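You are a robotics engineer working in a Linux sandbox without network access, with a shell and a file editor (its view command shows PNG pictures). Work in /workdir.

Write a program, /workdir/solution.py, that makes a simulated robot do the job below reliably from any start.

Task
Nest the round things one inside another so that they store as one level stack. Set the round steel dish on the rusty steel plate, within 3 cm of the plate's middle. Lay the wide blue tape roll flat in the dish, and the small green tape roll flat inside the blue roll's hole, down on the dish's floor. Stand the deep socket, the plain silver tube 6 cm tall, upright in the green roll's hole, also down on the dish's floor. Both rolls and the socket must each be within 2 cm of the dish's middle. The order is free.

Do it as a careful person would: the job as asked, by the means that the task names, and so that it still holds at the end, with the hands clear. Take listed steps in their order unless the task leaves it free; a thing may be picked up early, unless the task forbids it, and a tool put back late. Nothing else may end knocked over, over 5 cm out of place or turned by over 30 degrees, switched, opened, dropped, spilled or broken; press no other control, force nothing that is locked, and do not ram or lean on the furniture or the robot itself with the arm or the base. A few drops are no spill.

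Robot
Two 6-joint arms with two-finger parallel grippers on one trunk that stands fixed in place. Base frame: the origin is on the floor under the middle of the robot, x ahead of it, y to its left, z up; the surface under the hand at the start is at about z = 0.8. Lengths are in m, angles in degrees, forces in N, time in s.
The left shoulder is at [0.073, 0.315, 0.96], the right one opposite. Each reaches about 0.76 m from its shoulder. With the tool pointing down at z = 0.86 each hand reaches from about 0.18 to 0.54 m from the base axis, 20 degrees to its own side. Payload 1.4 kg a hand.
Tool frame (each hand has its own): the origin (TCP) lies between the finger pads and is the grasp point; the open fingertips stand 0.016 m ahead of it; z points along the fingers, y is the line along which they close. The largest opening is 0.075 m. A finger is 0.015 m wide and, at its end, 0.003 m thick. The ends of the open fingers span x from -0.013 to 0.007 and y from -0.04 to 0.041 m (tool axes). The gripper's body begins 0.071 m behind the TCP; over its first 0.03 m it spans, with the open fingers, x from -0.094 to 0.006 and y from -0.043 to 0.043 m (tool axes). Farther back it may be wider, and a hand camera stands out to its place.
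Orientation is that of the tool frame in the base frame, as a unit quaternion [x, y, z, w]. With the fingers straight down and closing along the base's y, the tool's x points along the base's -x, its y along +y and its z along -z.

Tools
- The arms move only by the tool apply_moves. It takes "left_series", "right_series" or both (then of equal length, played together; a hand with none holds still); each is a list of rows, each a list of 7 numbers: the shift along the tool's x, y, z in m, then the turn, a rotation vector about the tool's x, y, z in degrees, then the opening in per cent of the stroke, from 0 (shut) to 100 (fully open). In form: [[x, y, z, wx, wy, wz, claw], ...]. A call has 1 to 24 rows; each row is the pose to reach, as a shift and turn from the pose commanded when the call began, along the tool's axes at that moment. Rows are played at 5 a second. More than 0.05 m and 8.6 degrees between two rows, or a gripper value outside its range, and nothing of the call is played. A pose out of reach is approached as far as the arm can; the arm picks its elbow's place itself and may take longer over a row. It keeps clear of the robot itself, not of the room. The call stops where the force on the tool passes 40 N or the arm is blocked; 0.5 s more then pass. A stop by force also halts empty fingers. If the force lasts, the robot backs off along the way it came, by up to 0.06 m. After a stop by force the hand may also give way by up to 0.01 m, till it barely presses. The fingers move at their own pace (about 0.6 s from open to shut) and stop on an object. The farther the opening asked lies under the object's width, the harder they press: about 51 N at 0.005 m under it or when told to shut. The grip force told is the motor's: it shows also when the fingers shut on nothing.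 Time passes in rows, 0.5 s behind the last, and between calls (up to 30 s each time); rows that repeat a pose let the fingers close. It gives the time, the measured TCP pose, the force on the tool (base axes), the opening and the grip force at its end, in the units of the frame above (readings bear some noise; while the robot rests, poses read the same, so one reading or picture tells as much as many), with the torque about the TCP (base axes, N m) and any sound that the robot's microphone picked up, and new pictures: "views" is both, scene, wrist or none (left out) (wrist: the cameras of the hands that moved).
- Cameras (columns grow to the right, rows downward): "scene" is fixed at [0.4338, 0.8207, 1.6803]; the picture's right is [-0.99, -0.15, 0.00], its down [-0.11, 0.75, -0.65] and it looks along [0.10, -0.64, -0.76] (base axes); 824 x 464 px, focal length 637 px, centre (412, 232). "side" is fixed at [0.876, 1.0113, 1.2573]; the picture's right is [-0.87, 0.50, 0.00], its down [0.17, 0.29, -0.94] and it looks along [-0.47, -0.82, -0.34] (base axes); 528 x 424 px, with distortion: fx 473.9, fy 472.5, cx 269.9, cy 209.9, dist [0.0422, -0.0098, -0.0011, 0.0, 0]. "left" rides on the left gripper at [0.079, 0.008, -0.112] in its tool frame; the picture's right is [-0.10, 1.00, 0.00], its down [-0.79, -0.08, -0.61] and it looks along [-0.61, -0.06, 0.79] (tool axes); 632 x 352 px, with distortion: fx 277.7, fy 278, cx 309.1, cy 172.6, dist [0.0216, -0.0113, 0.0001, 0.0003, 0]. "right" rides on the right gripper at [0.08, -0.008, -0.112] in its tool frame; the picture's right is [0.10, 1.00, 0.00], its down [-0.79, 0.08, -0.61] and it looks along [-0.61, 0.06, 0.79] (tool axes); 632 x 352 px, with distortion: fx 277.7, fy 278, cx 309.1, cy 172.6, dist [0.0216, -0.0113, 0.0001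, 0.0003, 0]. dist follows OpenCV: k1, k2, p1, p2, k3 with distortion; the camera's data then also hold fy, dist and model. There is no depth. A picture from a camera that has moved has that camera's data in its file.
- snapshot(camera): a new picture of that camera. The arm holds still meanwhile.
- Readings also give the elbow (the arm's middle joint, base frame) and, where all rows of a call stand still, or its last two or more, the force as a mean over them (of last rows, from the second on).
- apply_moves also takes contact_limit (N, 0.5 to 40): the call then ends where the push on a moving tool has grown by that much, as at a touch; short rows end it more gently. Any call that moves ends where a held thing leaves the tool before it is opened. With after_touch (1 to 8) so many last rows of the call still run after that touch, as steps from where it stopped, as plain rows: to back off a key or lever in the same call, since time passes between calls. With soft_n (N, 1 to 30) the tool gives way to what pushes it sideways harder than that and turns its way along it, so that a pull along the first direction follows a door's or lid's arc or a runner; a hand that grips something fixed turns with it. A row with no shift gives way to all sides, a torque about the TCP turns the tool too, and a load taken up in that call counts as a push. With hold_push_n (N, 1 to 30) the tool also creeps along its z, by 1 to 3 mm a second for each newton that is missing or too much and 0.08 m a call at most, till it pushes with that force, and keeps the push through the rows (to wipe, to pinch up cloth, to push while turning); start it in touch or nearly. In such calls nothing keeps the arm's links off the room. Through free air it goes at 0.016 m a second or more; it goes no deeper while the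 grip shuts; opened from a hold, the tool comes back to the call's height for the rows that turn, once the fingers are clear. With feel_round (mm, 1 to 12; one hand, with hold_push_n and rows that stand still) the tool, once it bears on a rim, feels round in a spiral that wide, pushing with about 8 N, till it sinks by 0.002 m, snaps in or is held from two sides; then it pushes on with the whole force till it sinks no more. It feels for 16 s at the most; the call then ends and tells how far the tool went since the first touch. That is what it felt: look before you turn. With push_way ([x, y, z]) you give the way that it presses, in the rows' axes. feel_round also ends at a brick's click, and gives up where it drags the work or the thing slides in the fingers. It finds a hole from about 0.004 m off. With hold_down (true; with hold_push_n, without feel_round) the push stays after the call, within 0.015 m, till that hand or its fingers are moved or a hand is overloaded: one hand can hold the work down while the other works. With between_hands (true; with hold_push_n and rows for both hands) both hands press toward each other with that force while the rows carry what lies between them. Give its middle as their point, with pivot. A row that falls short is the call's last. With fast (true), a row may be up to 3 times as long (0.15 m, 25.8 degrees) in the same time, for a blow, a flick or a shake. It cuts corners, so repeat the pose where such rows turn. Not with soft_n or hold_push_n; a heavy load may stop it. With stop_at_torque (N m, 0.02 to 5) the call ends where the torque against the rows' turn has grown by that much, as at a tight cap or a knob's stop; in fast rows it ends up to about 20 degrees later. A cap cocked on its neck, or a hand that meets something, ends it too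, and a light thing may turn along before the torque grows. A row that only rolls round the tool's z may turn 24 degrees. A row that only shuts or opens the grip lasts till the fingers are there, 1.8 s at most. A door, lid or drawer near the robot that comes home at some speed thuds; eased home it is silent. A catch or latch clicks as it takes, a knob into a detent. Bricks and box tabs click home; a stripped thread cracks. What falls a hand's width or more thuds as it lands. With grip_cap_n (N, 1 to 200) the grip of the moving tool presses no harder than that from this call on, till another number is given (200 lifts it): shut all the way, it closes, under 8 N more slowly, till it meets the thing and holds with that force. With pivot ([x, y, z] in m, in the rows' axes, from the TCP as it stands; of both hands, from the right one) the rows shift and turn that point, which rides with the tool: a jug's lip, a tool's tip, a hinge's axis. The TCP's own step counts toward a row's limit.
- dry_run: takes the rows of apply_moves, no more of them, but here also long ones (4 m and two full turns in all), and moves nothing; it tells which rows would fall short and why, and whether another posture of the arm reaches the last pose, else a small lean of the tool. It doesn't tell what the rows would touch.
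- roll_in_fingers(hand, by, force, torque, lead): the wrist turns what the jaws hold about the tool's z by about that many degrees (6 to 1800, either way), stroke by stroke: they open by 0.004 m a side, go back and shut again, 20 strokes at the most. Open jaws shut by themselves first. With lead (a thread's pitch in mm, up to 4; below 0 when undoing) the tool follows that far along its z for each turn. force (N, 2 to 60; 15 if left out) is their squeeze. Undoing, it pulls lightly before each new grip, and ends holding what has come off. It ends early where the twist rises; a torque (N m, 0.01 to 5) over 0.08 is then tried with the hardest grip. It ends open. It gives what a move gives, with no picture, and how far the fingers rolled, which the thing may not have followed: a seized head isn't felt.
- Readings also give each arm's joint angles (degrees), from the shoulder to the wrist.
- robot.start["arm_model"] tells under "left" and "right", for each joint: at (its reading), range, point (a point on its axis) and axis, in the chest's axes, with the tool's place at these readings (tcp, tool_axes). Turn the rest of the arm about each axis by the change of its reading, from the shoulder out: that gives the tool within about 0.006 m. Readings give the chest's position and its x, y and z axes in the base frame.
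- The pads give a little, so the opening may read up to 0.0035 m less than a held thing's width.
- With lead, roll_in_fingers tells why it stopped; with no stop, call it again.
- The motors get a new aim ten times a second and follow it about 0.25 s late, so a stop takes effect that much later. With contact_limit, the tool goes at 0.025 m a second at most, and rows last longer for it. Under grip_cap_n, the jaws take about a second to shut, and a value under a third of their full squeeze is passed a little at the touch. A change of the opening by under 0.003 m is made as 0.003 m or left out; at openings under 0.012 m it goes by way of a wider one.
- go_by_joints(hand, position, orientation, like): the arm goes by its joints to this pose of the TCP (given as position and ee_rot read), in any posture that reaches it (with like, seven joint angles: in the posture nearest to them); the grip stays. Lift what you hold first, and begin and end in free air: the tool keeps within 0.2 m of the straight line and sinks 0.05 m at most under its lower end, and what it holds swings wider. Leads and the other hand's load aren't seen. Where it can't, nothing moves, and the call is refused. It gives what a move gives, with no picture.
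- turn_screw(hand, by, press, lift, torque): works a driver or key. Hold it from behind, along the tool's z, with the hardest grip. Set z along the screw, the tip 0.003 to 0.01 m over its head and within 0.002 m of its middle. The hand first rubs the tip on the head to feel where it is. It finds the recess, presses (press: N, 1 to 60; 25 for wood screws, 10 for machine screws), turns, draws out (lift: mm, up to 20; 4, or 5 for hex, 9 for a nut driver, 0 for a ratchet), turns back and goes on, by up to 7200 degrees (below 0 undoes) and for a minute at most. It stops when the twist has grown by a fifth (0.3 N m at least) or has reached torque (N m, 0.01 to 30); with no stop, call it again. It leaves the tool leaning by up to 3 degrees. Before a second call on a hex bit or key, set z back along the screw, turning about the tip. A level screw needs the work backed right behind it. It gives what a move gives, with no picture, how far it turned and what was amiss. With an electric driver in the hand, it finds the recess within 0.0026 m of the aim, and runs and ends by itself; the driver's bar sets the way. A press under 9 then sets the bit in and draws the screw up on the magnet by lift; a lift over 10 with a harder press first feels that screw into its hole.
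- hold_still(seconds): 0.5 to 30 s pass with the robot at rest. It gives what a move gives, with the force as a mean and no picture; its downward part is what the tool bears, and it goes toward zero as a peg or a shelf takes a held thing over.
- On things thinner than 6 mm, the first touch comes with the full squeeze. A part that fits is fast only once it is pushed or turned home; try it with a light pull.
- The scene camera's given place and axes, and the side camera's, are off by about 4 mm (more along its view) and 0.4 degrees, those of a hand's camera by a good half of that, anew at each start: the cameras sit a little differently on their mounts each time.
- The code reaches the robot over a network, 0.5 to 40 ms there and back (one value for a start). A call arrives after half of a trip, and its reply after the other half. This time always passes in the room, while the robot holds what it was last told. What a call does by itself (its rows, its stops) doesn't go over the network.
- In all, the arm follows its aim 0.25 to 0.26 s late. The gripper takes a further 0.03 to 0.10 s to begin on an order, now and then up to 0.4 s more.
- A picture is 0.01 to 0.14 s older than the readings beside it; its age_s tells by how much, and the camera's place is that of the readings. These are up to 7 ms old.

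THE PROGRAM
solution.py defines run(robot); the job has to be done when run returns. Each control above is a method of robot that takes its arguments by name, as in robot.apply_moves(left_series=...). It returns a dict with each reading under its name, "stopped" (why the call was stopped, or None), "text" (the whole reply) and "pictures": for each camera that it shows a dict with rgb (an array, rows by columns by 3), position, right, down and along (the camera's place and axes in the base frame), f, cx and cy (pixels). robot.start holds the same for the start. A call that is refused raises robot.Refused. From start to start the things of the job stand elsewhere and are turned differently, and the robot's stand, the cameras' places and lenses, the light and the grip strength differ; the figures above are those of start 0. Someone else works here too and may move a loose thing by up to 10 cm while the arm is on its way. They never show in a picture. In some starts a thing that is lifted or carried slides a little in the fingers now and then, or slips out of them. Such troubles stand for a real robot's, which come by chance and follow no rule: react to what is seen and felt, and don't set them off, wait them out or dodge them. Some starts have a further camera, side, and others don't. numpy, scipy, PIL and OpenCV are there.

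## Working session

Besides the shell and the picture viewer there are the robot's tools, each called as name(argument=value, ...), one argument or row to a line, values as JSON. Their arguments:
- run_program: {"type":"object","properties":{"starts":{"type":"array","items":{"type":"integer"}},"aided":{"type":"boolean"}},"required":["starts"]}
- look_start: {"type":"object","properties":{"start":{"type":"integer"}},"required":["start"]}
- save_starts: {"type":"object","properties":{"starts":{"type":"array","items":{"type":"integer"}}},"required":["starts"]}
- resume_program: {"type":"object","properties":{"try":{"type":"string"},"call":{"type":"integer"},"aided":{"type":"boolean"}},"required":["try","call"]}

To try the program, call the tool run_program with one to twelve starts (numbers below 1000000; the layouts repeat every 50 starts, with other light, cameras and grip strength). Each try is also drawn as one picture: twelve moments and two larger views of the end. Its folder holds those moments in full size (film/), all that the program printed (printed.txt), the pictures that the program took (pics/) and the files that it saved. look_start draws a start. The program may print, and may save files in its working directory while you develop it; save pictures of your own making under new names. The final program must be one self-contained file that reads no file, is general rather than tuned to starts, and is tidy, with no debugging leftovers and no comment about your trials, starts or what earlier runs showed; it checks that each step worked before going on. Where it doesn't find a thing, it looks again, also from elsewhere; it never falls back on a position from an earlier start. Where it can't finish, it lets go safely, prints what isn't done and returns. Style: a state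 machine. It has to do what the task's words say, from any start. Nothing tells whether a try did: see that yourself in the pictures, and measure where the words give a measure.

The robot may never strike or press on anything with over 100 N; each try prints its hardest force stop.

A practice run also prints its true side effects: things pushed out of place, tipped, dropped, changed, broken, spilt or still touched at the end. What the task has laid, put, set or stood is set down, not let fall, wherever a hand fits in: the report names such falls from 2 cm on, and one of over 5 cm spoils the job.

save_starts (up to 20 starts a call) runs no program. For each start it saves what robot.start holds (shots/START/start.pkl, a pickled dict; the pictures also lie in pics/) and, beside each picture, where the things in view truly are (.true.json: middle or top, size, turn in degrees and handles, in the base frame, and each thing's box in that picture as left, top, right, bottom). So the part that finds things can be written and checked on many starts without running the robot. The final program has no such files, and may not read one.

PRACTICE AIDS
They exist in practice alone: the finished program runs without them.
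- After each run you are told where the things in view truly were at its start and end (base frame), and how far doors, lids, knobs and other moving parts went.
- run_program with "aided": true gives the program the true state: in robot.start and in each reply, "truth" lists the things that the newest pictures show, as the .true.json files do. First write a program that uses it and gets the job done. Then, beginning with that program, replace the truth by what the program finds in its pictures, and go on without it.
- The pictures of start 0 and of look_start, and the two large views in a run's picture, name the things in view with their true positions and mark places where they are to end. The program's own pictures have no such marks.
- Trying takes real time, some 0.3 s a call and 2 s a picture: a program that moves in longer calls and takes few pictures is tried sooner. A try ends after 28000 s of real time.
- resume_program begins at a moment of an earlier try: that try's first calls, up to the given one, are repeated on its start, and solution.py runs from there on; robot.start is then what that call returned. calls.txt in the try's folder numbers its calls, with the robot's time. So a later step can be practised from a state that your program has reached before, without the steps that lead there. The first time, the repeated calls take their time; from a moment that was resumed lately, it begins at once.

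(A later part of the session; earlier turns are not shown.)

```bash
cd /workdir && cat src/a_geo.py src/b_vision.py
```

```text
"""Nests a steel dish, two tape rolls and a deep socket on a rusty plate.

Each hand first calibrates its pose readings against the grain of the table.
A state machine then takes one thing at a time through find, grasp, place and
check, in the order dish, green roll, blue roll, socket. Things are measured by
fitting their outlines to the pictures, on the table as well as in the fingers.

Poses are 4 x 4 matrices in the base frame, lengths are in metres and angles in
degrees. The origin of a thing is the middle of its underside.
"""
import itertools
from dataclasses import dataclass, replace
from enum import Enum, auto

import cv2
import numpy as np
from scipy.spatial.transform import Rotation

TABLE = 0.8
UP = np.array([0.0, 0.0, 1.0])


# ---------------------------------------------------------------- poses

def shift(x, y=None, z=None):
    offset = np.asarray(x) if y is None else np.stack(np.broadcast_arrays(x, y, z), -1)
    pose = np.tile(np.eye(4), offset.shape[:-1] + (1, 1))
    pose[..., :3, 3] = offset
    return pose


def turn(axis, degrees):
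    c, s = np.cos(np.radians(degrees)), np.sin(np.radians(degrees))
    i, j = {"x": (1, 2), "y": (2, 0), "z": (0, 1)}[axis]
    pose = np.tile(np.eye(4), np.shape(degrees) + (1, 1))
    pose[..., i, i], pose[..., i, j], pose[..., j, i], pose[..., j, j] = c, -s, s, c
    return pose


def inverse(pose):
    return np.linalg.inv(pose)


def carry(pose, points):
    """Points moved by a pose, or by each pose of a stack."""
    offset = pose[:3, 3] if pose.ndim == 2 else pose[..., None, :3, 3]
    return np.asarray(points) @ np.swapaxes(pose[..., :3, :3], -1, -2) + offset


def nudge(step, about=np.zeros(3)):
    """The motion by step (a shift and a rotation vector) about a point."""
    pose = shift(about + step[:3])
    pose[:3, :3] = Rotation.from_rotvec(step[3:], degrees=True).as_matrix()
    return pose @ shift(-about)


def difference(pose, origin):
    """The step that takes origin to pose, in base axes."""
    rotation = Rotation.from_matrix(pose[:3, :3] @ origin[:3, :3].T)
    return np.r_[pose[:3, 3] - origin[:3, 3], rotation.as_rotvec(degrees=True)]


def raised(pose, height):
    return shift(0, 0, height) @ pose


def aimed(heading, tilt, roll=0.0):
    """A tool's orientation: fingers down, then tilted forward along the heading."""
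    return turn("z", heading) @ turn("y", 180 - tilt) @ turn("z", roll)


def slope(pose):
    return np.degrees(np.arccos(min(1.0, abs(pose[2, 2]))))


def apart(a, b):
    return np.linalg.norm(a[:2, 3] - b[:2, 3])


def unit(vectors):
    return vectors / (np.linalg.norm(vectors, axis=-1, keepdims=True) + 1e-12)


# ---------------------------------------------------------------- shapes

@dataclass
class Edge:
    """Points on an outline, with its direction and the way out of the thing."""
    points: np.ndarray
    along: np.ndarray
    outward: np.ndarray
    channel: str


def circle(radius, z, channel, count, sense=1, keep=None):
    angles = np.linspace(0, 2 * np.pi, count, endpoint=False)
    radial = np.c_[np.cos(angles), np.sin(angles), np.zeros(count)]
    if keep:
        radial = radial[keep(radial)]
    return Edge(radial * radius + z * UP, np.cross(UP, radial), sense * radial, channel)


def line(start, end, outward, channel, count):
    start, end = np.asarray(start, float), np.asarray(end, float)
    points = start + np.linspace(0.06, 0.94, count)[:, None] * (end - start)
    return Edge(points, np.tile(unit(end - start), (count, 1)), np.tile(outward, (count, 1)), channel)


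def clip_rays(points, eye, axis, low, high):
    """The span of each ray from a point (0) to the eye (1) that lies in a slab."""
    run = eye[axis] - points[..., axis]
    run = np.where(np.abs(run) < 1e-9, 1e-9, run)
    a, b = (low - points[..., axis]) / run, (high - points[..., axis]) / run
    return np.maximum(np.minimum(a, b), 0), np.minimum(np.maximum(a, b), 1)


@dataclass(frozen=True)
class Round:
    """An upright tube."""
    name: str
    outer: float
    inner: float
    height: float

    @property
    def reach(self):
        return self.outer + 0.02

    def distance(self, points):
        gaps = np.stack([np.hypot(points[..., 0], points[..., 1]) - self.outer,
                         np.abs(points[..., 2] - self.height / 2) - self.height / 2])
        return np.linalg.norm(np.maximum(gaps, 0), axis=0) + np.minimum(gaps.max(0), 0)

    def hides(self, points, eye, grow):
        first, last = clip_rays(points, eye, 2, -grow, self.height + grow)
        start, run = points[..., :2], eye[:2] - points[..., :2]
        nearest = np.clip(-(start * run).sum(-1) / ((run * run).sum(-1) + 1e-12), first, last)
        least, *ends = (np.linalg.norm(start + t[..., None] * run, axis=-1) for t in (nearest, first, last))
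        return (first < last) & (least < self.outer + grow) & (np.maximum(*ends) > self.inner - grow)

    def skin(self):
        return np.vstack([circle(self.outer, z, "", 16).points for z in (0, self.height)])


@dataclass(frozen=True)
class Roll(Round):
    core: float
    colour: str

    def outline(self, eye):
        face = self.height if eye[2] > self.height / 2 else 0.0
        return [circle(self.core, face, self.colour, 56, sense=-1),
                circle(self.outer, face, self.colour, 72, keep=lambda n: n @ eye < self.outer),
                circle(self.outer, self.height - face, self.colour, 36, keep=lambda n: n @ eye > 1.1 * self.outer)]


@dataclass(frozen=True)
class Dish(Round):
    floor: float
    floor_radius: float

    def outline(self, eye):
        return [circle(self.outer - 0.001, self.height, "any", 96),
                circle(self.floor_radius, self.floor, "any", 48)]


class Socket(Round):
    def outline(self, eye):
        end = self.height if eye[2] > self.height / 2 else 0.0
        edges = [circle(self.outer, end, "any", 32),
                 circle(self.outer, self.height - end, "any", 24, keep=lambda n: n @ eye > self.outer)]
        if abs(eye[2] - end) > 0.3 * np.linalg.norm(eye[:2]):
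            edges.append(circle(self.inner, end, "any", 24))
        spread = np.arccos(min(1.0, self.outer / np.linalg.norm(eye[:2])))
        for angle in np.arctan2(eye[1], eye[0]) + np.array([-spread, spread]):
            radial = np.array([np.cos(angle), np.sin(angle), 0])
            edges.append(line(radial * self.outer, radial * self.outer + self.height * UP, radial, "any", 24))
        return edges


@dataclass(frozen=True)
class Block:
    name: str
    length: float
    width: float
    height: float

    @property
    def reach(self):
        return np.hypot(self.length, self.width) / 2

    def bounds(self):
        return np.array([[-self.length, -self.width, 0], [self.length, self.width, 2 * self.height]]) / 2

    def distance(self, points):
        low, high = self.bounds()
        gaps = np.maximum(low - points, points - high)
        return np.linalg.norm(np.maximum(gaps, 0), axis=-1) + np.minimum(gaps.max(-1), 0)

    def hides(self, points, eye, grow):
        low, high = self.bounds()
        spans = np.array([clip_rays(points, eye, k, low[k] - grow, high[k] + grow) for k in range(3)])
        return spans[:, 0].max(0) < spans[:, 1].min(0)

    def outline(self, eye):
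        corners = np.array([[1, 1, 0], [-1, 1, 0], [-1, -1, 0], [1, -1, 0]]) * self.bounds()[1]
        edges = []
        for a, b in zip(corners, np.roll(corners, -1, axis=0)):
            outward = unit(a + b)
            level = 0 if (eye - a) @ outward > 0 else self.height
            edges.append(line(a + level * UP, b + level * UP, outward, "any", 28))
        return edges


PLATE = Block("rusty plate", 0.17, 0.11, 0.012)
DISH = Dish("steel dish", 0.075, 0.072, 0.042, floor=0.014, floor_radius=0.063)
BLUE = Roll("blue roll", 0.056, 0.038, 0.025, core=0.041, colour="blue")
GREEN = Roll("green roll", 0.031, 0.0175, 0.019, core=0.0205, colour="green")
SOCKET = Socket("socket", 0.0125, 0.0095, 0.06)
CARTON = Block("cardboard box", 0.38, 0.315, 0.21)
CLUTTER = Block("tall things in the box", 0.25, 0.315, 0.36)
BENCH = Block("bench", 1.0, 3.0, TABLE)
STAND = Block("robot's stand", 0.4, 1.0, 0.93)
PAIL = Round("red pail", 0.155, 0.0, 0.37)


class Fingers:
    """The gripper's fingers at an opening, in the tool frame."""
    height = 0.0

    def __init__(self, width):
        self.width = width

    def edges(self, side):
        """The outer and the inner edge of a finger as its camera sees them, tip first."""
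        thickness = np.array([0.0034, 0.0053, 0.0073, 0.0127, 0.0236])
        outer = np.c_[[0.0057] * 5, side * (self.width / 2 + thickness), [0.0132, 0.0027, -0.0093, -0.0233, -0.0493]]
        inner = np.c_[[-0.0076, -0.0145, -0.0256, -0.0394], [side * (self.width / 2 + 0.0005)] * 4,
                      [0.0137, 0.0067, -0.0093, -0.0313]]
        return outer, inner

    def outline(self, eye):
        return [line(a, b, [0, side * sense, 0], "dark", 10) for side in (-1, 1)
                for edge, sense in zip(self.edges(side), (1, -1)) for a, b in zip(edge, edge[1:])]

    def hides(self, points, eye, grow):
        return np.zeros(len(points), bool)

    def balls(self):
        """Rows of x, y, z and a radius that stand for the whole hand, with a margin where it is bulky."""
        rows = [(0.089, 0, -0.12, 0.022), (0.05, 0, -0.122, 0.016), (-0.106, 0, -0.175, 0.05),
                (-0.044, 0, -0.12, 0.04), (-0.044, 0, -0.167, 0.045)]
        for side in (-1, 1):
            outer, inner = self.edges(side)
            rows += [(0.006, side * (self.width / 2 + 0.003), 0.016, 0)]
            rows += [(*point, 0) for point in np.vstack([outer, inner])]
            rows += [(x, side * (self.width / 2 + 0.024), -0.068, 0.02) for x in (-0.008, -0.044, -0.08)]
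        return np.array(rows)


# ---------------------------------------------------------------- pictures

class View:
    """A picture, its camera and the pixels that the hand leaves free."""

    def __init__(self, picture, correction=np.eye(4)):
        self.picture = picture
        pose = shift(picture["position"])
        pose[:3, :3] = Rotation.from_matrix(np.c_[picture["right"], picture["down"], picture["along"]]).as_matrix()
        self.pose = correction @ pose
        self.rgb = cv2.GaussianBlur(picture["rgb"].astype(np.float32), (0, 0), 0.7)
        self.free = np.zeros(self.rgb.shape[:2], np.float32)
        self.free[3:-3, 3:-3] = 1
        self.channels = {}

    @property
    def eye(self):
        return self.pose[:3, 3]

    def project(self, points):
        local = (points - self.eye) @ self.pose[:3, :3]
        x, y = np.moveaxis(np.clip(local[..., :2] / np.maximum(local[..., 2:], 1e-4), -1.6, 1.6), -1, 0)
        k1, k2, p1, p2, k3 = self.picture.get("dist", np.zeros(5))
        r2 = np.minimum(x * x + y * y, 2.5)
        gain = 1 + r2 * (k1 + r2 * (k2 + r2 * k3))
        x, y = x * gain + 2 * p1 * x * y + p2 * (r2 + 2 * x * x), y * gain + 2 * p2 * x * y + p1 * (r2 + 2 * y * y)
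        f, fy = self.picture["f"], self.picture.get("fy", self.picture["f"])
        pixels = np.stack([f * x + self.picture["cx"], fy * y + self.picture["cy"]], -1)
        return np.where(local[..., 2:] > 0.01, pixels, -100.0)

    def mask_hand(self, tool, width):
        parts = [np.array([[0.007, y, z] for y in (-0.08, 0.08) for z in (-0.06, -0.1)])]
        for side in (-1, 1):
            outer, inner = Fingers(width).edges(side)
            parts += [np.vstack([outer[k:k + 2], inner[k:k + 2]]) for k in range(4)]
            parts.append(np.vstack([outer[4], inner[3], outer[4] - 0.015 * UP, [-0.09, side * width / 2, -0.06]]))
        hand = np.zeros(self.free.shape, np.uint8)
        for part in parts:
            cv2.fillConvexPoly(hand, cv2.convexHull(self.project(carry(tool, part)).astype(np.int32)), 1)
        self.free[cv2.dilate(hand, np.ones((9, 9), np.uint8)) > 0] = 0

    def channel(self, name):
        if name not in self.channels:
            r, g, b = np.moveaxis(self.rgb, -1, 0)
            total = r + g + b + 40
            self.channels[name] = {
                "blue": lambda: (b - r) / 60,
                "green": lambda: (g - r) / 30,
                "dark": lambda: -3 * np.log(total),
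                "any": lambda: np.dstack([2 * np.log(total), 8 * (r - b) / total]),
                "is blue": lambda: np.clip(10 * (b - np.maximum(r, g)) / total - 0.4, 0, 1),
                "is green": lambda: np.clip(12 * (g - np.maximum(r, b)) / total - 0.1, 0, 1),
                "is red": lambda: np.clip(6 * (r - 2 * g + b) / total - 0.9, 0, 1),
                "is rust": lambda: np.clip(14 * (r - 2 * g + b) / total - 0.7, 0, 1),
                "is grey": lambda: np.clip(1 - 5 * np.abs(r - b) / total, 0, 1),
            }[name]()
        return self.channels[name]

    def sample(self, image, pixels):
        grid = pixels.astype(np.float32).reshape(len(pixels), -1, 2)
        values = cv2.remap(image, grid, None, cv2.INTER_LINEAR)
        return values.reshape(pixels.shape[:-1] + image.shape[2:])

    def sees(self, points, solids, grow=0.002):
        visible = self.sample(self.free, self.project(points)) > 0.99
        for shape, pose in solids:
            back = inverse(pose)
            visible &= ~shape.hides(carry(back, points), carry(back, self.eye), grow)
        return visible


class Plan:
    """A view redrawn as seen from straight above, for things at one height."""

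    def __init__(self, view, area, z, step, solids):
        (x0, x1), (y0, y1) = area
        x, y = np.meshgrid(np.arange(x0, x1, step), np.arange(y0, y1, step))
        self.view, self.step = view, step
        self.points = np.dstack([x, y, np.full_like(x, z)])
        self.pixels = view.project(self.points)
        self.seen = (view.sees(self.points, solids) & (view.eye[2] > z + 0.02)).astype(np.float32)

    def image(self, channel):
        return self.view.sample(self.view.channel(channel), self.pixels)

    def offsets(self, reach):
        ticks = self.step * np.arange(-int(reach / self.step), int(reach / self.step) + 1)
        return np.meshgrid(ticks, ticks)

    def mean(self, image, stencil, least=0.35):
        """The mean under the stencil at each place; low where too little of it is seen."""
        def total(values):
            return cv2.filter2D(values.astype(np.float32), -1, kernel, borderType=cv2.BORDER_CONSTANT)
        kernel = (stencil / np.abs(stencil).sum()).astype(np.float32)
        summed = total(image * self.seen)
        kernel = np.abs(kernel)
        return summed / np.maximum(total(self.seen), least)

    def ring(self, channel, inner, outer):
        radius = np.hypot(*self.offsets(outer))
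        return self.mean(self.image(channel), (radius >= inner) & (radius <= outer))

    def edge(self, normals, stencil):
        """How well edges with these normals (as angles) lie under the stencil."""
        image = cv2.GaussianBlur(self.image("any"), (0, 0), 1)
        gx, gy = (cv2.Sobel(image, -1, *order, scale=0.125) for order in ((1, 0), (0, 1)))
        power = (gx * gx + gy * gy).sum(-1) + 0.01
        straight, slanted = (gx * gx - gy * gy).sum(-1) / power, 2 * (gx * gy).sum(-1) / power
        parts = ((straight, stencil * np.cos(2 * normals)), (slanted, stencil * np.sin(2 * normals)))
        return sum(self.mean(image, part, 0.6) * np.abs(part).sum() for image, part in parts) / stencil.sum()

    def round_edge(self, radius):
        x, y = self.offsets(radius + 2 * self.step)
        return self.edge(np.arctan2(y, x), np.abs(np.hypot(x, y) - radius) < self.step)

    def oblong(self, length, width, heading):
        """Stencils of an oblong: its inside, its border, the border's normals and its surroundings."""
        x, y = self.offsets(np.hypot(length, width) / 2 + 0.015)
        angle = np.radians(heading)
        u = np.abs(x * np.cos(angle) + y * np.sin(angle)) - length / 2
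        v = np.abs(y * np.cos(angle) - x * np.sin(angle)) - width / 2
        gap = np.maximum(u, v)
        return gap < 0, np.abs(gap) < self.step, angle + (v > u) * np.pi / 2, (gap > 0.003) & (gap < 0.015)

    def peaks(self, score, least, count=2):
        score = score.copy()
        for _ in range(count):
            index = np.unravel_index(score.argmax(), score.shape)
            if score[index] < least:
                return
            yield float(score[index]), index
            score[np.linalg.norm(self.points - self.points[index], axis=-1) < 0.03] = -1


# ---------------------------------------------------------------- fitting outlines

RESTING = np.diag([0.03, 0.03, 0.0015, 0.7, 0.7, 10])
LOOSE = np.diag([0.008, 0.008, 0.008, 10, 10, 5])


@dataclass
class Fit:
    pose: np.ndarray
    share: float    # of the visible outline that lies on edges of the picture
    shown: float    # of the outline that is visible


def find_edges(view, pixels, normals, channel, span):
    """The offset along each normal to the best edge, and whether there is one."""
    steps = np.arange(-span - 1, span + 1.1, 0.5)
    across = normals[:, ::-1] * [1, -1]
    spots = pixels[:, None] + steps[:, None] * normals[:, None]
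    profile = sum(view.sample(view.channel(channel), spots + k * across[:, None]) for k in (-1.2, 0, 1.2)) / 3
    drop = profile[:, :-2] - profile[:, 2:]
    strength = np.linalg.norm(drop, axis=-1) if drop.ndim == 3 else drop
    left, middle, right = strength[:, :-2], strength[:, 1:-1], strength[:, 2:]
    valid = (middle >= left) & (middle > right) & (middle > 0.1)
    valid &= view.sample(view.free, spots[:, 2:-2]) > 0.99
    if channel in ("blue", "green"):
        valid &= view.sample(view.channel("is " + channel), spots[:, 2:-2] - 2.5 * normals[:, None]) > 0.1
    merit = valid * np.sqrt(np.abs(middle)) * np.exp(-0.5 * (steps[2:-2] / (0.8 * span)) ** 2)
    best = np.arange(len(pixels)), merit.argmax(1)
    fine = 0.25 * (right - left)[best] / np.maximum((2 * middle - left - right)[best], 1e-6)
    return steps[2:-2][best[1]] + np.clip(fine, -0.25, 0.25), valid[best]


def refine(slopes, offsets, state, scales):
    """The change of a state (in units of its spread) that best explains offsets with outliers among them."""
    change = np.zeros(len(state))
    for scale in scales:
        weight = 0.5 / (1 + ((offsets - slopes @ change) / scale) ** 2) ** 2
        change = np.linalg.solve(slopes.T @ (slopes * weight[:, None]) + np.eye(len(state)),
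                                 slopes.T @ (weight * offsets) - state)
    return change


def fit(shape, guess, views, solids, spread, spans=(10, 7, 5, 3, 3, 2), about=None, start=np.zeros(6)):
    """Moves a shape from the guess, by about spread at most, till its outline matches the views."""
    middle = carry(guess, [0, 0, shape.height / 2]) if about is None else about
    state, share, shown = start.copy(), 0.0, 0.0
    for span in spans:
        pose = nudge(spread @ state, middle) @ guess
        probes = np.array([nudge(spread @ (state + delta), middle) @ guess for delta in 1e-3 * np.eye(6)])
        slopes, offsets, visible, total = [np.zeros((0, 6))], [np.zeros(0)], 0, 0
        for view in views:
            for edge in shape.outline(carry(inverse(pose), view.eye)):
                total += len(edge.points)
                if not len(edge.points):
                    continue
                points = carry(pose, edge.points)
                keep = view.sees(points, solids) & view.sees(points, [(shape, pose)], -0.001)
                if not keep.any():
                    continue
                local = edge.points[keep]
                pixels, ahead, outside = (view.project(carry(pose, local + 1e-4 * way))
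                                          for way in (0, edge.along[keep], edge.outward[keep]))
                normals = unit(ahead - pixels)[:, ::-1] * [1, -1]
                normals *= np.where(((outside - pixels) * normals).sum(1) < 0, -1, 1)[:, None]
                offset, found = find_edges(view, pixels, normals, edge.channel, span)
                moved = ((view.project(carry(probes, local)) - pixels) * normals).sum(-1)
                slopes.append(1e3 * moved.T[found])
                offsets.append(offset[found])
                visible += keep.sum()
        slopes, offsets = np.vstack(slopes), np.concatenate(offsets)
        share, shown = (np.abs(offsets) < 1.3).sum() / max(visible, 20), visible / total
        state += refine(slopes, offsets, state, span * np.array([0.7, 0.5, 0.35, 0.35]))
    return Fit(nudge(spread @ state, middle) @ guess, share, shown)


def fit_widely(shape, guess, views, solids, spread, about=None):
    """The best of fits that begin all round the guess."""
    best = None
    for start in [np.zeros(6), *np.random.default_rng(0).normal(size=(14, 6))]:
        found = fit(shape, guess, views, solids, spread, (16, 12, 9, 7, 5, 3, 3, 2), about, start)
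        best = found if best is None or found.share > best.share else best
        if best.share > 0.85:
            break
    return best


# ---------------------------------------------------------------- searching

def propose(shape, view, area, base, solids):
    """Likely poses, with their scores, of a shape that rests level at the height base."""
    step = 0.001 if shape is SOCKET else 0.002
    plan = Plan(view, area, base + shape.height, step, solids)
    if not plan.seen.any():
        return []
    headings = np.zeros(plan.seen.shape)
    if shape is PLATE:
        scores, grey = [], plan.image("is grey")
        for heading in range(0, 180, 6):
            inside, border, normals, around = plan.oblong(PLATE.length, PLATE.width, heading)
            scores.append(plan.edge(normals, border) + plan.mean(plan.image("dark") / 6 + grey, inside, 0.01)
                          - plan.mean(plan.image("dark") / 6 + grey, around, 0.01))
        rust = plan.ring("is rust", 0, 0.04)
        score, headings = np.minimum(3 * rust, 1) * np.max(scores, 0), 6 * np.argmax(scores, 0)
    elif shape is DISH:
        grey = plan.ring("is grey", 0, 0.068) - plan.ring("is grey", 0.078, 0.092)
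        score = plan.round_edge(DISH.outer - 0.001) + grey
    elif shape is SOCKET:
        score = (plan.round_edge(SOCKET.outer) + plan.round_edge(SOCKET.inner)) * plan.ring("is grey", 0, 0.012)
    else:
        colour = "is " + shape.colour
        score = plan.ring(colour, shape.core, shape.outer) - plan.ring(colour, 0, shape.inner)
    return [(value, shift(*plan.points[index][:2], base) @ turn("z", headings[index]))
            for value, index in plan.peaks(score, 0.3)]


def find_carton(views):
    """The pose of the cardboard box, from its light rim round a dark inside."""
    area = (0.3, 1.3), (-0.6, 0.5)
    plans = [Plan(view, area, TABLE + CARTON.height, 0.003, []) for view in views]
    best = 0.0, None
    for heading in range(-12, 13, 3):
        score = 0
        for plan in plans:
            _, rim, normals, _ = plan.oblong(CARTON.length - 0.006, CARTON.width - 0.006, heading)
            _, within, _, _ = plan.oblong(CARTON.length - 0.03, CARTON.width - 0.03, heading)
            lit = plan.image("dark") / 3 + plan.image("is grey")
            size = (len(rim) - len(within)) // 2
            contrast = np.pad(within, size) / within.sum() - rim / rim.sum()
            score = score + plan.edge(normals, rim) + plan.mean(lit - np.median(lit[plan.seen > 0]), contrast, 0.6)
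        for value, index in plans[0].peaks(score, best[0], 1):
            best = value, shift(*plans[0].points[index][:2], TABLE) @ turn("z", heading)
    return best


def find_pail(views, solids):
    """The pose of the red pail, from red just inside its silhouette and none just outside."""
    x, y = np.meshgrid(np.arange(0.4, 1.0, 0.008), np.arange(-0.8, 0.8, 0.008))
    feet = np.c_[x.ravel(), y.ravel(), np.full(x.size, TABLE)]
    feet = feet[np.min([shape.distance(carry(inverse(pose), feet)) for shape, pose in solids], 0) > 0.12]
    score = np.zeros(len(feet))
    for view in views:
        toward = (view.eye - feet) * [1, 1, 0]
        heading = np.arctan2(toward[:, 1], toward[:, 0])
        flank = np.arccos(np.minimum(0.135 / np.linalg.norm(toward, axis=1), 1))
        for height, part in [(0, part) for part in np.linspace(-0.8, 0.8, 13)] + list(itertools.product(
                np.linspace(0.02, 0.34, 9), (-1, 1))):
            radial = np.c_[np.cos(heading + part * flank), np.sin(heading + part * flank), 0 * flank]
            for gap in (0.008, 0.02):
                inside, outside = (feet + height * UP + (0.125 + 0.06 * height + way) * radial for way in (-gap, gap))
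                red = [view.sample(view.channel("is red"), view.project(points)) for points in (inside, outside)]
                score += view.sees(inside, solids) * view.sees(outside, solids) * (red[0] - red[1])
    return shift(feet[score.argmax()])


# ---------------------------------------------------------------- the grain of the bench

def grain(view, solids):
    """Marks in the wood: their places on the bench, as this view has them, and their descriptors."""
    x, y, _ = view.eye + view.pose[:3, 2] * min(0.3, (view.eye[2] - TABLE) / max(0.1, -view.pose[2, 2]))
    plan = Plan(view, ((x - 0.3, x + 0.25), (y - 0.3, y + 0.3)), TABLE, 0.0008, [])
    image = cv2.createCLAHE(3, (8, 8)).apply(view.sample(view.picture["rgb"][..., 1].copy(), plan.pixels))
    marks, descriptors = cv2.SIFT_create(2500, contrastThreshold=0.01, edgeThreshold=15).detectAndCompute(
        image, plan.seen.astype(np.uint8))
    if len(marks) < 12:
        return np.zeros((0, 3)), None
    places = plan.points[0, 0] + plan.step * np.array([(*mark.pt, 0) for mark in marks])
    clear = view.sees(places, solids, 0.02)
    return places[clear], descriptors[clear]


def match(first, second):
    """The places that two views give to the same marks."""
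    (here, words), (there, others) = first, second
    if min(len(here), len(there)) >= 12:
        pairs = np.array([(here[best.queryIdx], there[best.trainIdx])
                          for best, rival in cv2.BFMatcher().knnMatch(words, others, 2)
                          if best.distance < 0.8 * rival.distance]).reshape(-1, 2, 3)
        pairs = pairs[np.linalg.norm(pairs[:, 0] - pairs[:, 1], axis=1) < 0.05]
        if len(pairs) >= 12:
            _, agree = cv2.findHomography(pairs[:, 0, :2].copy(), pairs[:, 1, :2].copy(), cv2.RANSAC, 0.0012)
            if agree is not None and agree.sum() >= 12:
                return pairs[agree[:, 0] > 0]
    return np.zeros((0, 2, 3))
```

```bash
cd /workdir && cat src/c_arm.py src/d_plan.py
```

```text
# ---------------------------------------------------------------- the arms

LOWEST = np.array([-148, -88, 2, -88, 2, -118])
HIGHEST = np.array([173, 118, 175, 88, 178, 118])
FRICTION = np.array([0.2, 0.75, 0.6, 0.4, 0.35, 0.3])    # by which each joint trails its aim
ERROR_SPREAD = np.array([0.005] * 3 + [4] * 3 + [0.3, 0.5, 0.5, 1, 1, 0.3, 0.5])
STROKE = 0.075
CAMERA = np.array([0.08, 0.0, -0.112])


class Setback(Exception):
    """A step that did not go as planned."""


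class Linkage:
    """The kinematics of one arm and the errors of its readings. All of it works on stacks."""

    def __init__(self, side):
        self.sign = 1 if side == "right" else -1
        self.base = np.array([0.06, -0.3 * self.sign, 0.96])
        self.errors = np.zeros(13)    # the hand's shift and turn, the joints' offsets, the wrist's sag
        self.mount = np.eye(4)        # the fingers' place as the camera sees it

    def frames(self, joints):
        q = np.moveaxis(joints, -1, 0)
        return list(itertools.accumulate([
            shift(self.base) @ turn("z", self.sign * q[0]),
            shift(0.02, 0, 0) @ turn("y", q[1]),
            shift(0, 0, 0.264) @ turn("y", q[2]),
            shift(-0.06, 0, 0.245) @ turn("y", q[3]),
            shift(0, 0, 0.0738) @ turn("x", self.sign * (q[4] - 90)),
            turn("z", self.sign * q[5]) @ shift(0.0438, 0, 0.1667)], np.matmul))

    def forward(self, joints):
        return self.frames(joints)[-1]

    def backward(self, poses):
        """The joints at which poses are read; not a number where they are out of reach."""
        x, y, z = np.moveaxis((poses @ shift(-0.0438, 0, -0.1667))[..., :3, 3] - self.base, -1, 0)
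        heading = np.arctan2(y, x)
        axes = turn("z", -np.degrees(heading)) @ poses
        pitch = np.arctan2(axes[..., 0, 2], axes[..., 2, 2]) % (2 * np.pi)
        yaw = np.arcsin(np.clip(-axes[..., 1, 2], -1, 1))
        roll = np.arctan2(axes[..., 1, 0], axes[..., 1, 1])
        out, up = np.hypot(x, y) - 0.02 - 0.0738 * np.sin(pitch), z - 0.0738 * np.cos(pitch)
        upper, lower = 0.264, np.hypot(0.245, 0.06)
        cosine = (out ** 2 + up ** 2 - upper ** 2 - lower ** 2) / (2 * upper * lower)
        bend = np.arccos(np.where(np.abs(cosine) <= 1, cosine, np.nan))
        shoulder = np.arctan2(out, up) - np.arctan2(lower * np.sin(bend), upper + lower * cosine)
        elbow = bend + np.arctan2(0.06, 0.245)
        return np.degrees(np.stack([self.sign * heading, shoulder, elbow, pitch - shoulder - elbow,
                                    np.pi / 2 + self.sign * yaw, self.sign * roll], -1))

    @staticmethod
    def offsets(joints, errors):
        sag = errors[12] * np.sin(np.radians(joints[..., 1:4].sum(-1, keepdims=True)))
        return errors[6:12] + sag * np.eye(6)[3]

    def hand(self, joints, errors):
        return self.forward(joints + self.offsets(joints, errors)) @ nudge(errors[:6])

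    def correction(self, joints, errors):
        """The motion that takes the camera from where it is read to where it is."""
        return self.hand(joints, errors) @ inverse(self.forward(joints))

    def tool_at(self, joints):
        return self.hand(joints, self.errors) @ self.mount

    def joints_for(self, tools):
        joints = self.backward(tools @ inverse(nudge(self.errors[:6]) @ self.mount))
        return joints - self.offsets(joints, self.errors)

    def heading(self, point):
        return np.degrees(np.arctan2(point[1] - self.base[1], point[0] - self.base[0]))

    @staticmethod
    def strain(joints):
        """The cost of a posture: infinite at the joints' limits and with the elbow straight."""
        room = np.minimum(np.minimum(joints - LOWEST, HIGHEST - joints).min(-1), (joints[..., 2] - 22) / 2)
        cost = ((joints[..., 4] - 90) / 35) ** 2 + (joints[..., 5] / 80) ** 2 + 10 / np.maximum(room, 1)
        return np.where(room > 3, cost, np.inf)

    def calibrate(self, postures, eyes, matches):
        """Finds the errors with which all views agree on the marks; returns the marks that agree."""
        which = np.vstack([np.tile(key, (len(pairs), 1)) for key, pairs in matches.items()])
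        places = np.vstack(list(matches.values()))
        weight = np.concatenate([np.full(len(pairs), (30 / max(len(pairs), 30)) ** 0.5) for pairs in matches.values()])

        def spots(state):
            moves = self.correction(postures, state * ERROR_SPREAD)[which]
            eye, through = (carry(moves, points[..., None, :])[..., 0, :] for points in (eyes[which], places))
            return eye + (through - eye) * ((TABLE - eye[..., 2:]) / (through - eye)[..., 2:])

        def gaps(state):
            return (np.diff(spots(state), axis=1)[:, 0, :2] * weight[:, None]).ravel() / 0.0005

        state = np.zeros(13)
        for scale in (60, 30, 15, 8, 4, 3, 3, 3):
            offsets = gaps(state)
            slopes = np.array([(offsets - gaps(state + delta)) * 1e3 for delta in 1e-3 * np.eye(13)]).T
            state += refine(slopes, offsets, state, (scale, scale))
        self.errors = state * ERROR_SPREAD
        marks = spots(state)
        return marks[np.linalg.norm(marks[:, 0] - marks[:, 1], axis=1) < 0.0015, 0]


class Arm(Linkage):
    """An arm on the robot. It leads each joint by its friction and learns the sag under a load."""

    def __init__(self, robot, side):
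        super().__init__(side)
        self.robot, self.side = robot, side
        self.read(robot.start)
        self.aim = self.joints
        self.sag = np.zeros(6)
        self.opening = self.width
        self.load = None    # the held shape and its pose in the tool frame

    def read(self, reply):
        self.width = reply[self.side + "_width"]
        joints = np.delete(np.array(reply[self.side + "_joint angles"], float), 2)
        places = self.forward(joints + np.vstack([np.zeros(6), 0.1 * np.eye(6)]))[:, :3, 3]
        slopes = (places[1:] - places[0]).T / 0.1
        miss = reply[self.side + "_position"] - places[0]
        self.joints = joints + slopes.T @ np.linalg.solve(slopes @ slopes.T + 1e-6 * np.eye(3), miss)

    @property
    def tool(self):
        return self.tool_at(self.joints)

    def held(self):
        return [(self.load[0], self.tool @ self.load[1])] if self.load else []

    def picture(self):
        return self.robot.snapshot(camera=self.side)["pictures"][self.side]

    def view(self, picture=None, joints=None):
        """The corrected view of the hand's camera: a new one, or that of an earlier picture."""
        if picture is None:
            picture, joints = self.picture(), self.joints
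        view = View(picture, self.correction(joints, self.errors))
        view.mask_hand(self.tool_at(joints), self.width)
        return view

    def find_fingers(self, pictures):
        """Measures where the fingers stand before the camera, from pictures with different backgrounds."""
        mean = np.mean([picture["rgb"] for picture in pictures], axis=0)
        view = View(dict(pictures[-1], rgb=mean), inverse(self.forward(self.joints)))
        found = fit(Fingers(self.width), np.eye(4), [view], [], np.diag([0.002] * 3 + [0.2] * 3), (16, 12, 8, 5, 3, 2))
        if found.share > 0.5:
            self.mount = found.pose

    def balls(self, joints, opening):
        """The centres and radii of balls that stand for the hand, its load and the links."""
        rows = Fingers(opening).balls()
        if self.load:
            skin = carry(self.load[1], self.load[0].skin())
            rows = np.vstack([rows, np.c_[skin, np.zeros(len(skin))]])
        elbow, wrist = (frame[..., None, :3, 3] for frame in self.frames(joints)[2:4])
        forearm = elbow + np.linspace(0, 1, 5)[:, None] * (wrist - elbow)
        return np.concatenate([carry(self.tool_at(joints), rows[:, :3]), forearm], -2), np.r_[rows[:, 3], [0.055] * 5]

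    def clearance(self, joints, solids, opening=None):
        centres, radii = self.balls(joints, self.opening if opening is None else opening)
        return np.min([(shape.distance(carry(inverse(pose), centres)) - radii).min(-1) for shape, pose in solids], 0)

    def play(self, aims):
        moves = inverse(self.forward(self.aim)) @ self.forward(np.array(aims))
        turns = Rotation.from_matrix(moves[:, :3, :3]).as_rotvec(degrees=True)
        rows = np.c_[moves[:, :3, 3], turns, np.full(len(moves), np.clip(100 * self.opening / STROKE, 0, 100))]
        reply = self.robot.apply_moves(**{self.side + "_series": rows.tolist()})
        self.read(reply)
        self.aim = aims[-1]
        if reply["stopped"]:
            self.aim = self.joints
            raise Setback(f"the {self.side} arm stopped: {reply['stopped']}")

    def anchor(self):
        """Gives the arm an absolute aim where it stands, so that the relative rows start from a known pose."""
        pose = self.forward(self.joints)
        reply = self.robot.go_by_joints(hand=self.side, position=pose[:3, 3].tolist(),
                                        orientation=Rotation.from_matrix(pose[:3, :3]).as_quat().tolist())
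        self.aim, self.sag = self.joints, np.zeros(6)
        self.read(reply)

    def grip(self, opening):
        self.opening = opening
        self.play([self.aim] * 3)

    def relax(self):
        """Aims at where the arm stands, so that it does not spring when the fingers open."""
        self.sag = np.zeros(6)
        self.play([(self.aim + self.joints) / 2, self.joints, self.joints])

    def follow(self, postures, step=0.03, free=True):
        """Goes through postures, easing in and out. In free air it learns the sag from where it ends."""
        corners = np.vstack([self.joints, postures])
        path = np.vstack([np.linspace(a, b, 8, endpoint=False) for a, b in zip(corners, corners[1:])] + [corners[-1]])
        places = self.forward(path)[:, :3, 3]
        turned = np.diff(np.c_[path[:, 0], path[:, 1:4].sum(1), path[:, 4:]], axis=0)
        rows = np.maximum(np.linalg.norm(np.diff(places, axis=0), axis=1) / step, np.linalg.norm(turned, axis=1) / 5)
        rows = np.r_[0, np.cumsum(rows + 1e-9)]
        calls = int(np.ceil(1.5 * rows[-1] / 22))
        for call in range(calls):
            time = np.linspace(0, 1, int(np.ceil(1.5 * rows[-1] / calls)) + 2)[1:]
            marks = (call + time * time * (3 - 2 * time)) * rows[-1] / calls
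            goals = np.array([np.interp(marks, rows, column) for column in path.T]).T
            aims, last, way, lead = [], self.joints, np.zeros(6), self.aim - self.joints
            for goal in [*goals, goals[-1]]:
                moving = np.abs(goal - last) > np.where(way == np.sign(goal - last), 0, 0.15)
                way, last = np.where(moving, np.sign(goal - last), way), np.where(moving, goal, last)
                earlier, lead = lead, np.where(way != 0, self.sag + FRICTION * way, lead)
                aims.append(last + (earlier + lead) / 2)
            self.play(aims)
            if free:
                self.sag = np.clip(self.sag + 0.6 * (way != 0) * (last - self.joints), -3, 3)

    def miss(self, tool, weights=(1, 1, 1)):
        return np.linalg.norm((self.tool[:3, 3] - tool[:3, 3]) * weights)

    def glide(self, tool, step=0.012, free=True):
        """Takes the tool along a straight line."""
        start = self.tool
        way = difference(tool, start)
        postures = self.joints_for(np.array([nudge(way * part, start[:3, 3]) @ start for part in (0.25, 0.5, 0.75, 1)]))
        if np.isnan(postures[-1]).any():
            raise Setback(f"a pose is out of the {self.side} arm's reach")
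        self.follow(np.clip(postures[~np.isnan(postures).any(1)], LOWEST + 1, HIGHEST - 1), step, free)

    def settle(self, tool, within=0.0015, weights=(1, 1, 0.5)):
        for _ in range(5):
            if self.miss(tool, weights) > within:
                self.glide(tool)

    def travel(self, goal, solids):
        """Goes to a posture by the shortest clear way, lifted and drawn in as far as that takes."""
        ends = np.array([self.joints, goal])
        tools = self.tool_at(ends)
        inward = unit((self.base - tools[:, :3, 3]) * [1, 1, 0])
        least = np.minimum(self.clearance(ends, solids) - 0.004, 0.015)
        routes = [(0.0, ends)]
        for level, *pulls in itertools.product(tools[:, 2, 3].min() + np.array([0, 0.02, 0.04, 0.07, 0.11, 0.16, 0.22, 0.3]),
                                               *[(0, 0.05, 0.1, 0.17, 0.25)] * 2):
            steps = inward * np.array(pulls)[:, None] + np.maximum(level - tools[:, 2:3, 3], 0) * UP
            vias = np.clip(self.joints_for(shift(steps) @ tools), LOWEST + 4, HIGHEST - 4)
            if not np.isnan(vias).any():
                routes.append((np.linalg.norm(steps * [1, 1, 2], axis=1).sum() + 0.01, np.vstack([ends[0], vias, goal])))
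        for _, route in sorted(routes, key=lambda entry: entry[0]):
            path = np.vstack([np.linspace(a, b, 2 + int(np.abs(b - a).max() / 1.5)) for a, b in zip(route, route[1:])])
            beyond = np.linalg.norm(self.tool_at(path)[:, None, :3, 3] - tools[:, :3, 3], axis=-1)
            if (self.clearance(path, solids) > np.minimum((least + 0.1 * beyond).min(1), 0.015)).all():
                return self.follow(route[1:], 0.022 if self.load else 0.03)
        raise Setback(f"no clear way for the {self.side} arm")


# ---------------------------------------------------------------- ways to hold things

HOVER = 0.045
PAD = np.array([-0.003, 0.0, 0.007])    # the middle of a finger's pad, in the tool frame


@dataclass
class Grasp:
    tool: np.ndarray    # in the thing's frame
    width: float        # of what the fingers close on
    opening: float      # on the way in
    release: float      # on letting go
    cost: float
    exit: np.ndarray    # from the grasp to the pose above it, in base axes


def pinch(point, tilt, lean=0.0):
    return shift(point) @ turn("x", lean) @ aimed(0, tilt) @ shift(-PAD)


def grasps(shape):
    """The dish and the blue roll are taken by their wall, the others across their width."""
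    tilts = range(5, 51, 5)
    if shape is DISH:
        ways = [(pinch((0, side * 0.07, 0.032), tilt, -side * 16), 0.002, 0.032, 0.02, tilt)
                for tilt in tilts for side in (-1, 1)]
    elif shape is BLUE:
        ways = [(pinch((0, side * 0.047, 0.018), tilt), 0.018, 0.046, 0.023, tilt) for tilt in tilts for side in (-1, 1)]
    elif shape is GREEN:
        ways = [(pinch((0, 0, 0.0135), tilt), 0.062, STROKE, STROKE, tilt) for tilt in tilts]
    else:
        ways = [(pinch((0, 0, 0.041), tilt), 0.025, 0.05, 0.04, tilt) for tilt in range(15, 66, 5)]
    return [Grasp(*way, ((tilt - 10) / 20) ** 2, HOVER * UP) for *way, tilt in ways]


def rim_grasps(socket):
    """Nearly level grasps of the end of the socket that stands out over the box's rim."""
    ways = []
    for tilt in range(58, 87, 4):
        tip = 0.016 * np.cos(np.radians(tilt)) + 0.006 * np.sin(np.radians(tilt))
        tool = shift(0, 0, TABLE + CARTON.height + 0.002 - socket[2, 3] + tip) @ aimed(0, tilt) @ shift(0, 0, -0.007)
        ways.append(Grasp(tool, 0.025, 0.04, 0.04, ((tilt - 66) / 12) ** 2, np.array([-0.02, 0, 0.06])))
    return ways


def cheapest(arm, tools, way, solids, opening, tries=8):
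    """The cost and index of the best of some tool poses that is clear, as is the pose way from it."""
    joints = arm.joints_for(np.stack([tools, shift(way) @ tools], 1))
    costs = arm.strain(joints).max(1)
    order = [k for k in np.argsort(costs)[:tries] if np.isfinite(costs[k])]
    if not order:
        return np.inf, None
    room = arm.clearance(joints[order], solids, opening).min(1)
    costs = np.where(room > 0.001, costs[order] + 0.02 / (np.abs(room) + 0.004), np.inf)
    return costs.min(), order[costs.argmin()]


def best_turn(arm, pose, grasp, way, solids):
    """The cost of the best turn about a thing's axis at which a grasp can be had, and that turn."""
    turns = turn("z", np.arange(0, 360, 5))
    cost, index = cheapest(arm, pose @ turns @ grasp.tool, way, solids, grasp.opening, 14)
    return cost, turns[index or 0]


def viewpoints(point, heading, tilt, distance):
    """Tool poses from which the camera has a point in the part of its picture before the fingers."""
    sight = np.array([-np.sin(np.radians(27)), 0, np.cos(np.radians(27))])
    return shift(point) @ aimed(heading, tilt) @ shift(-CAMERA - np.multiply.outer(distance, sight))
```

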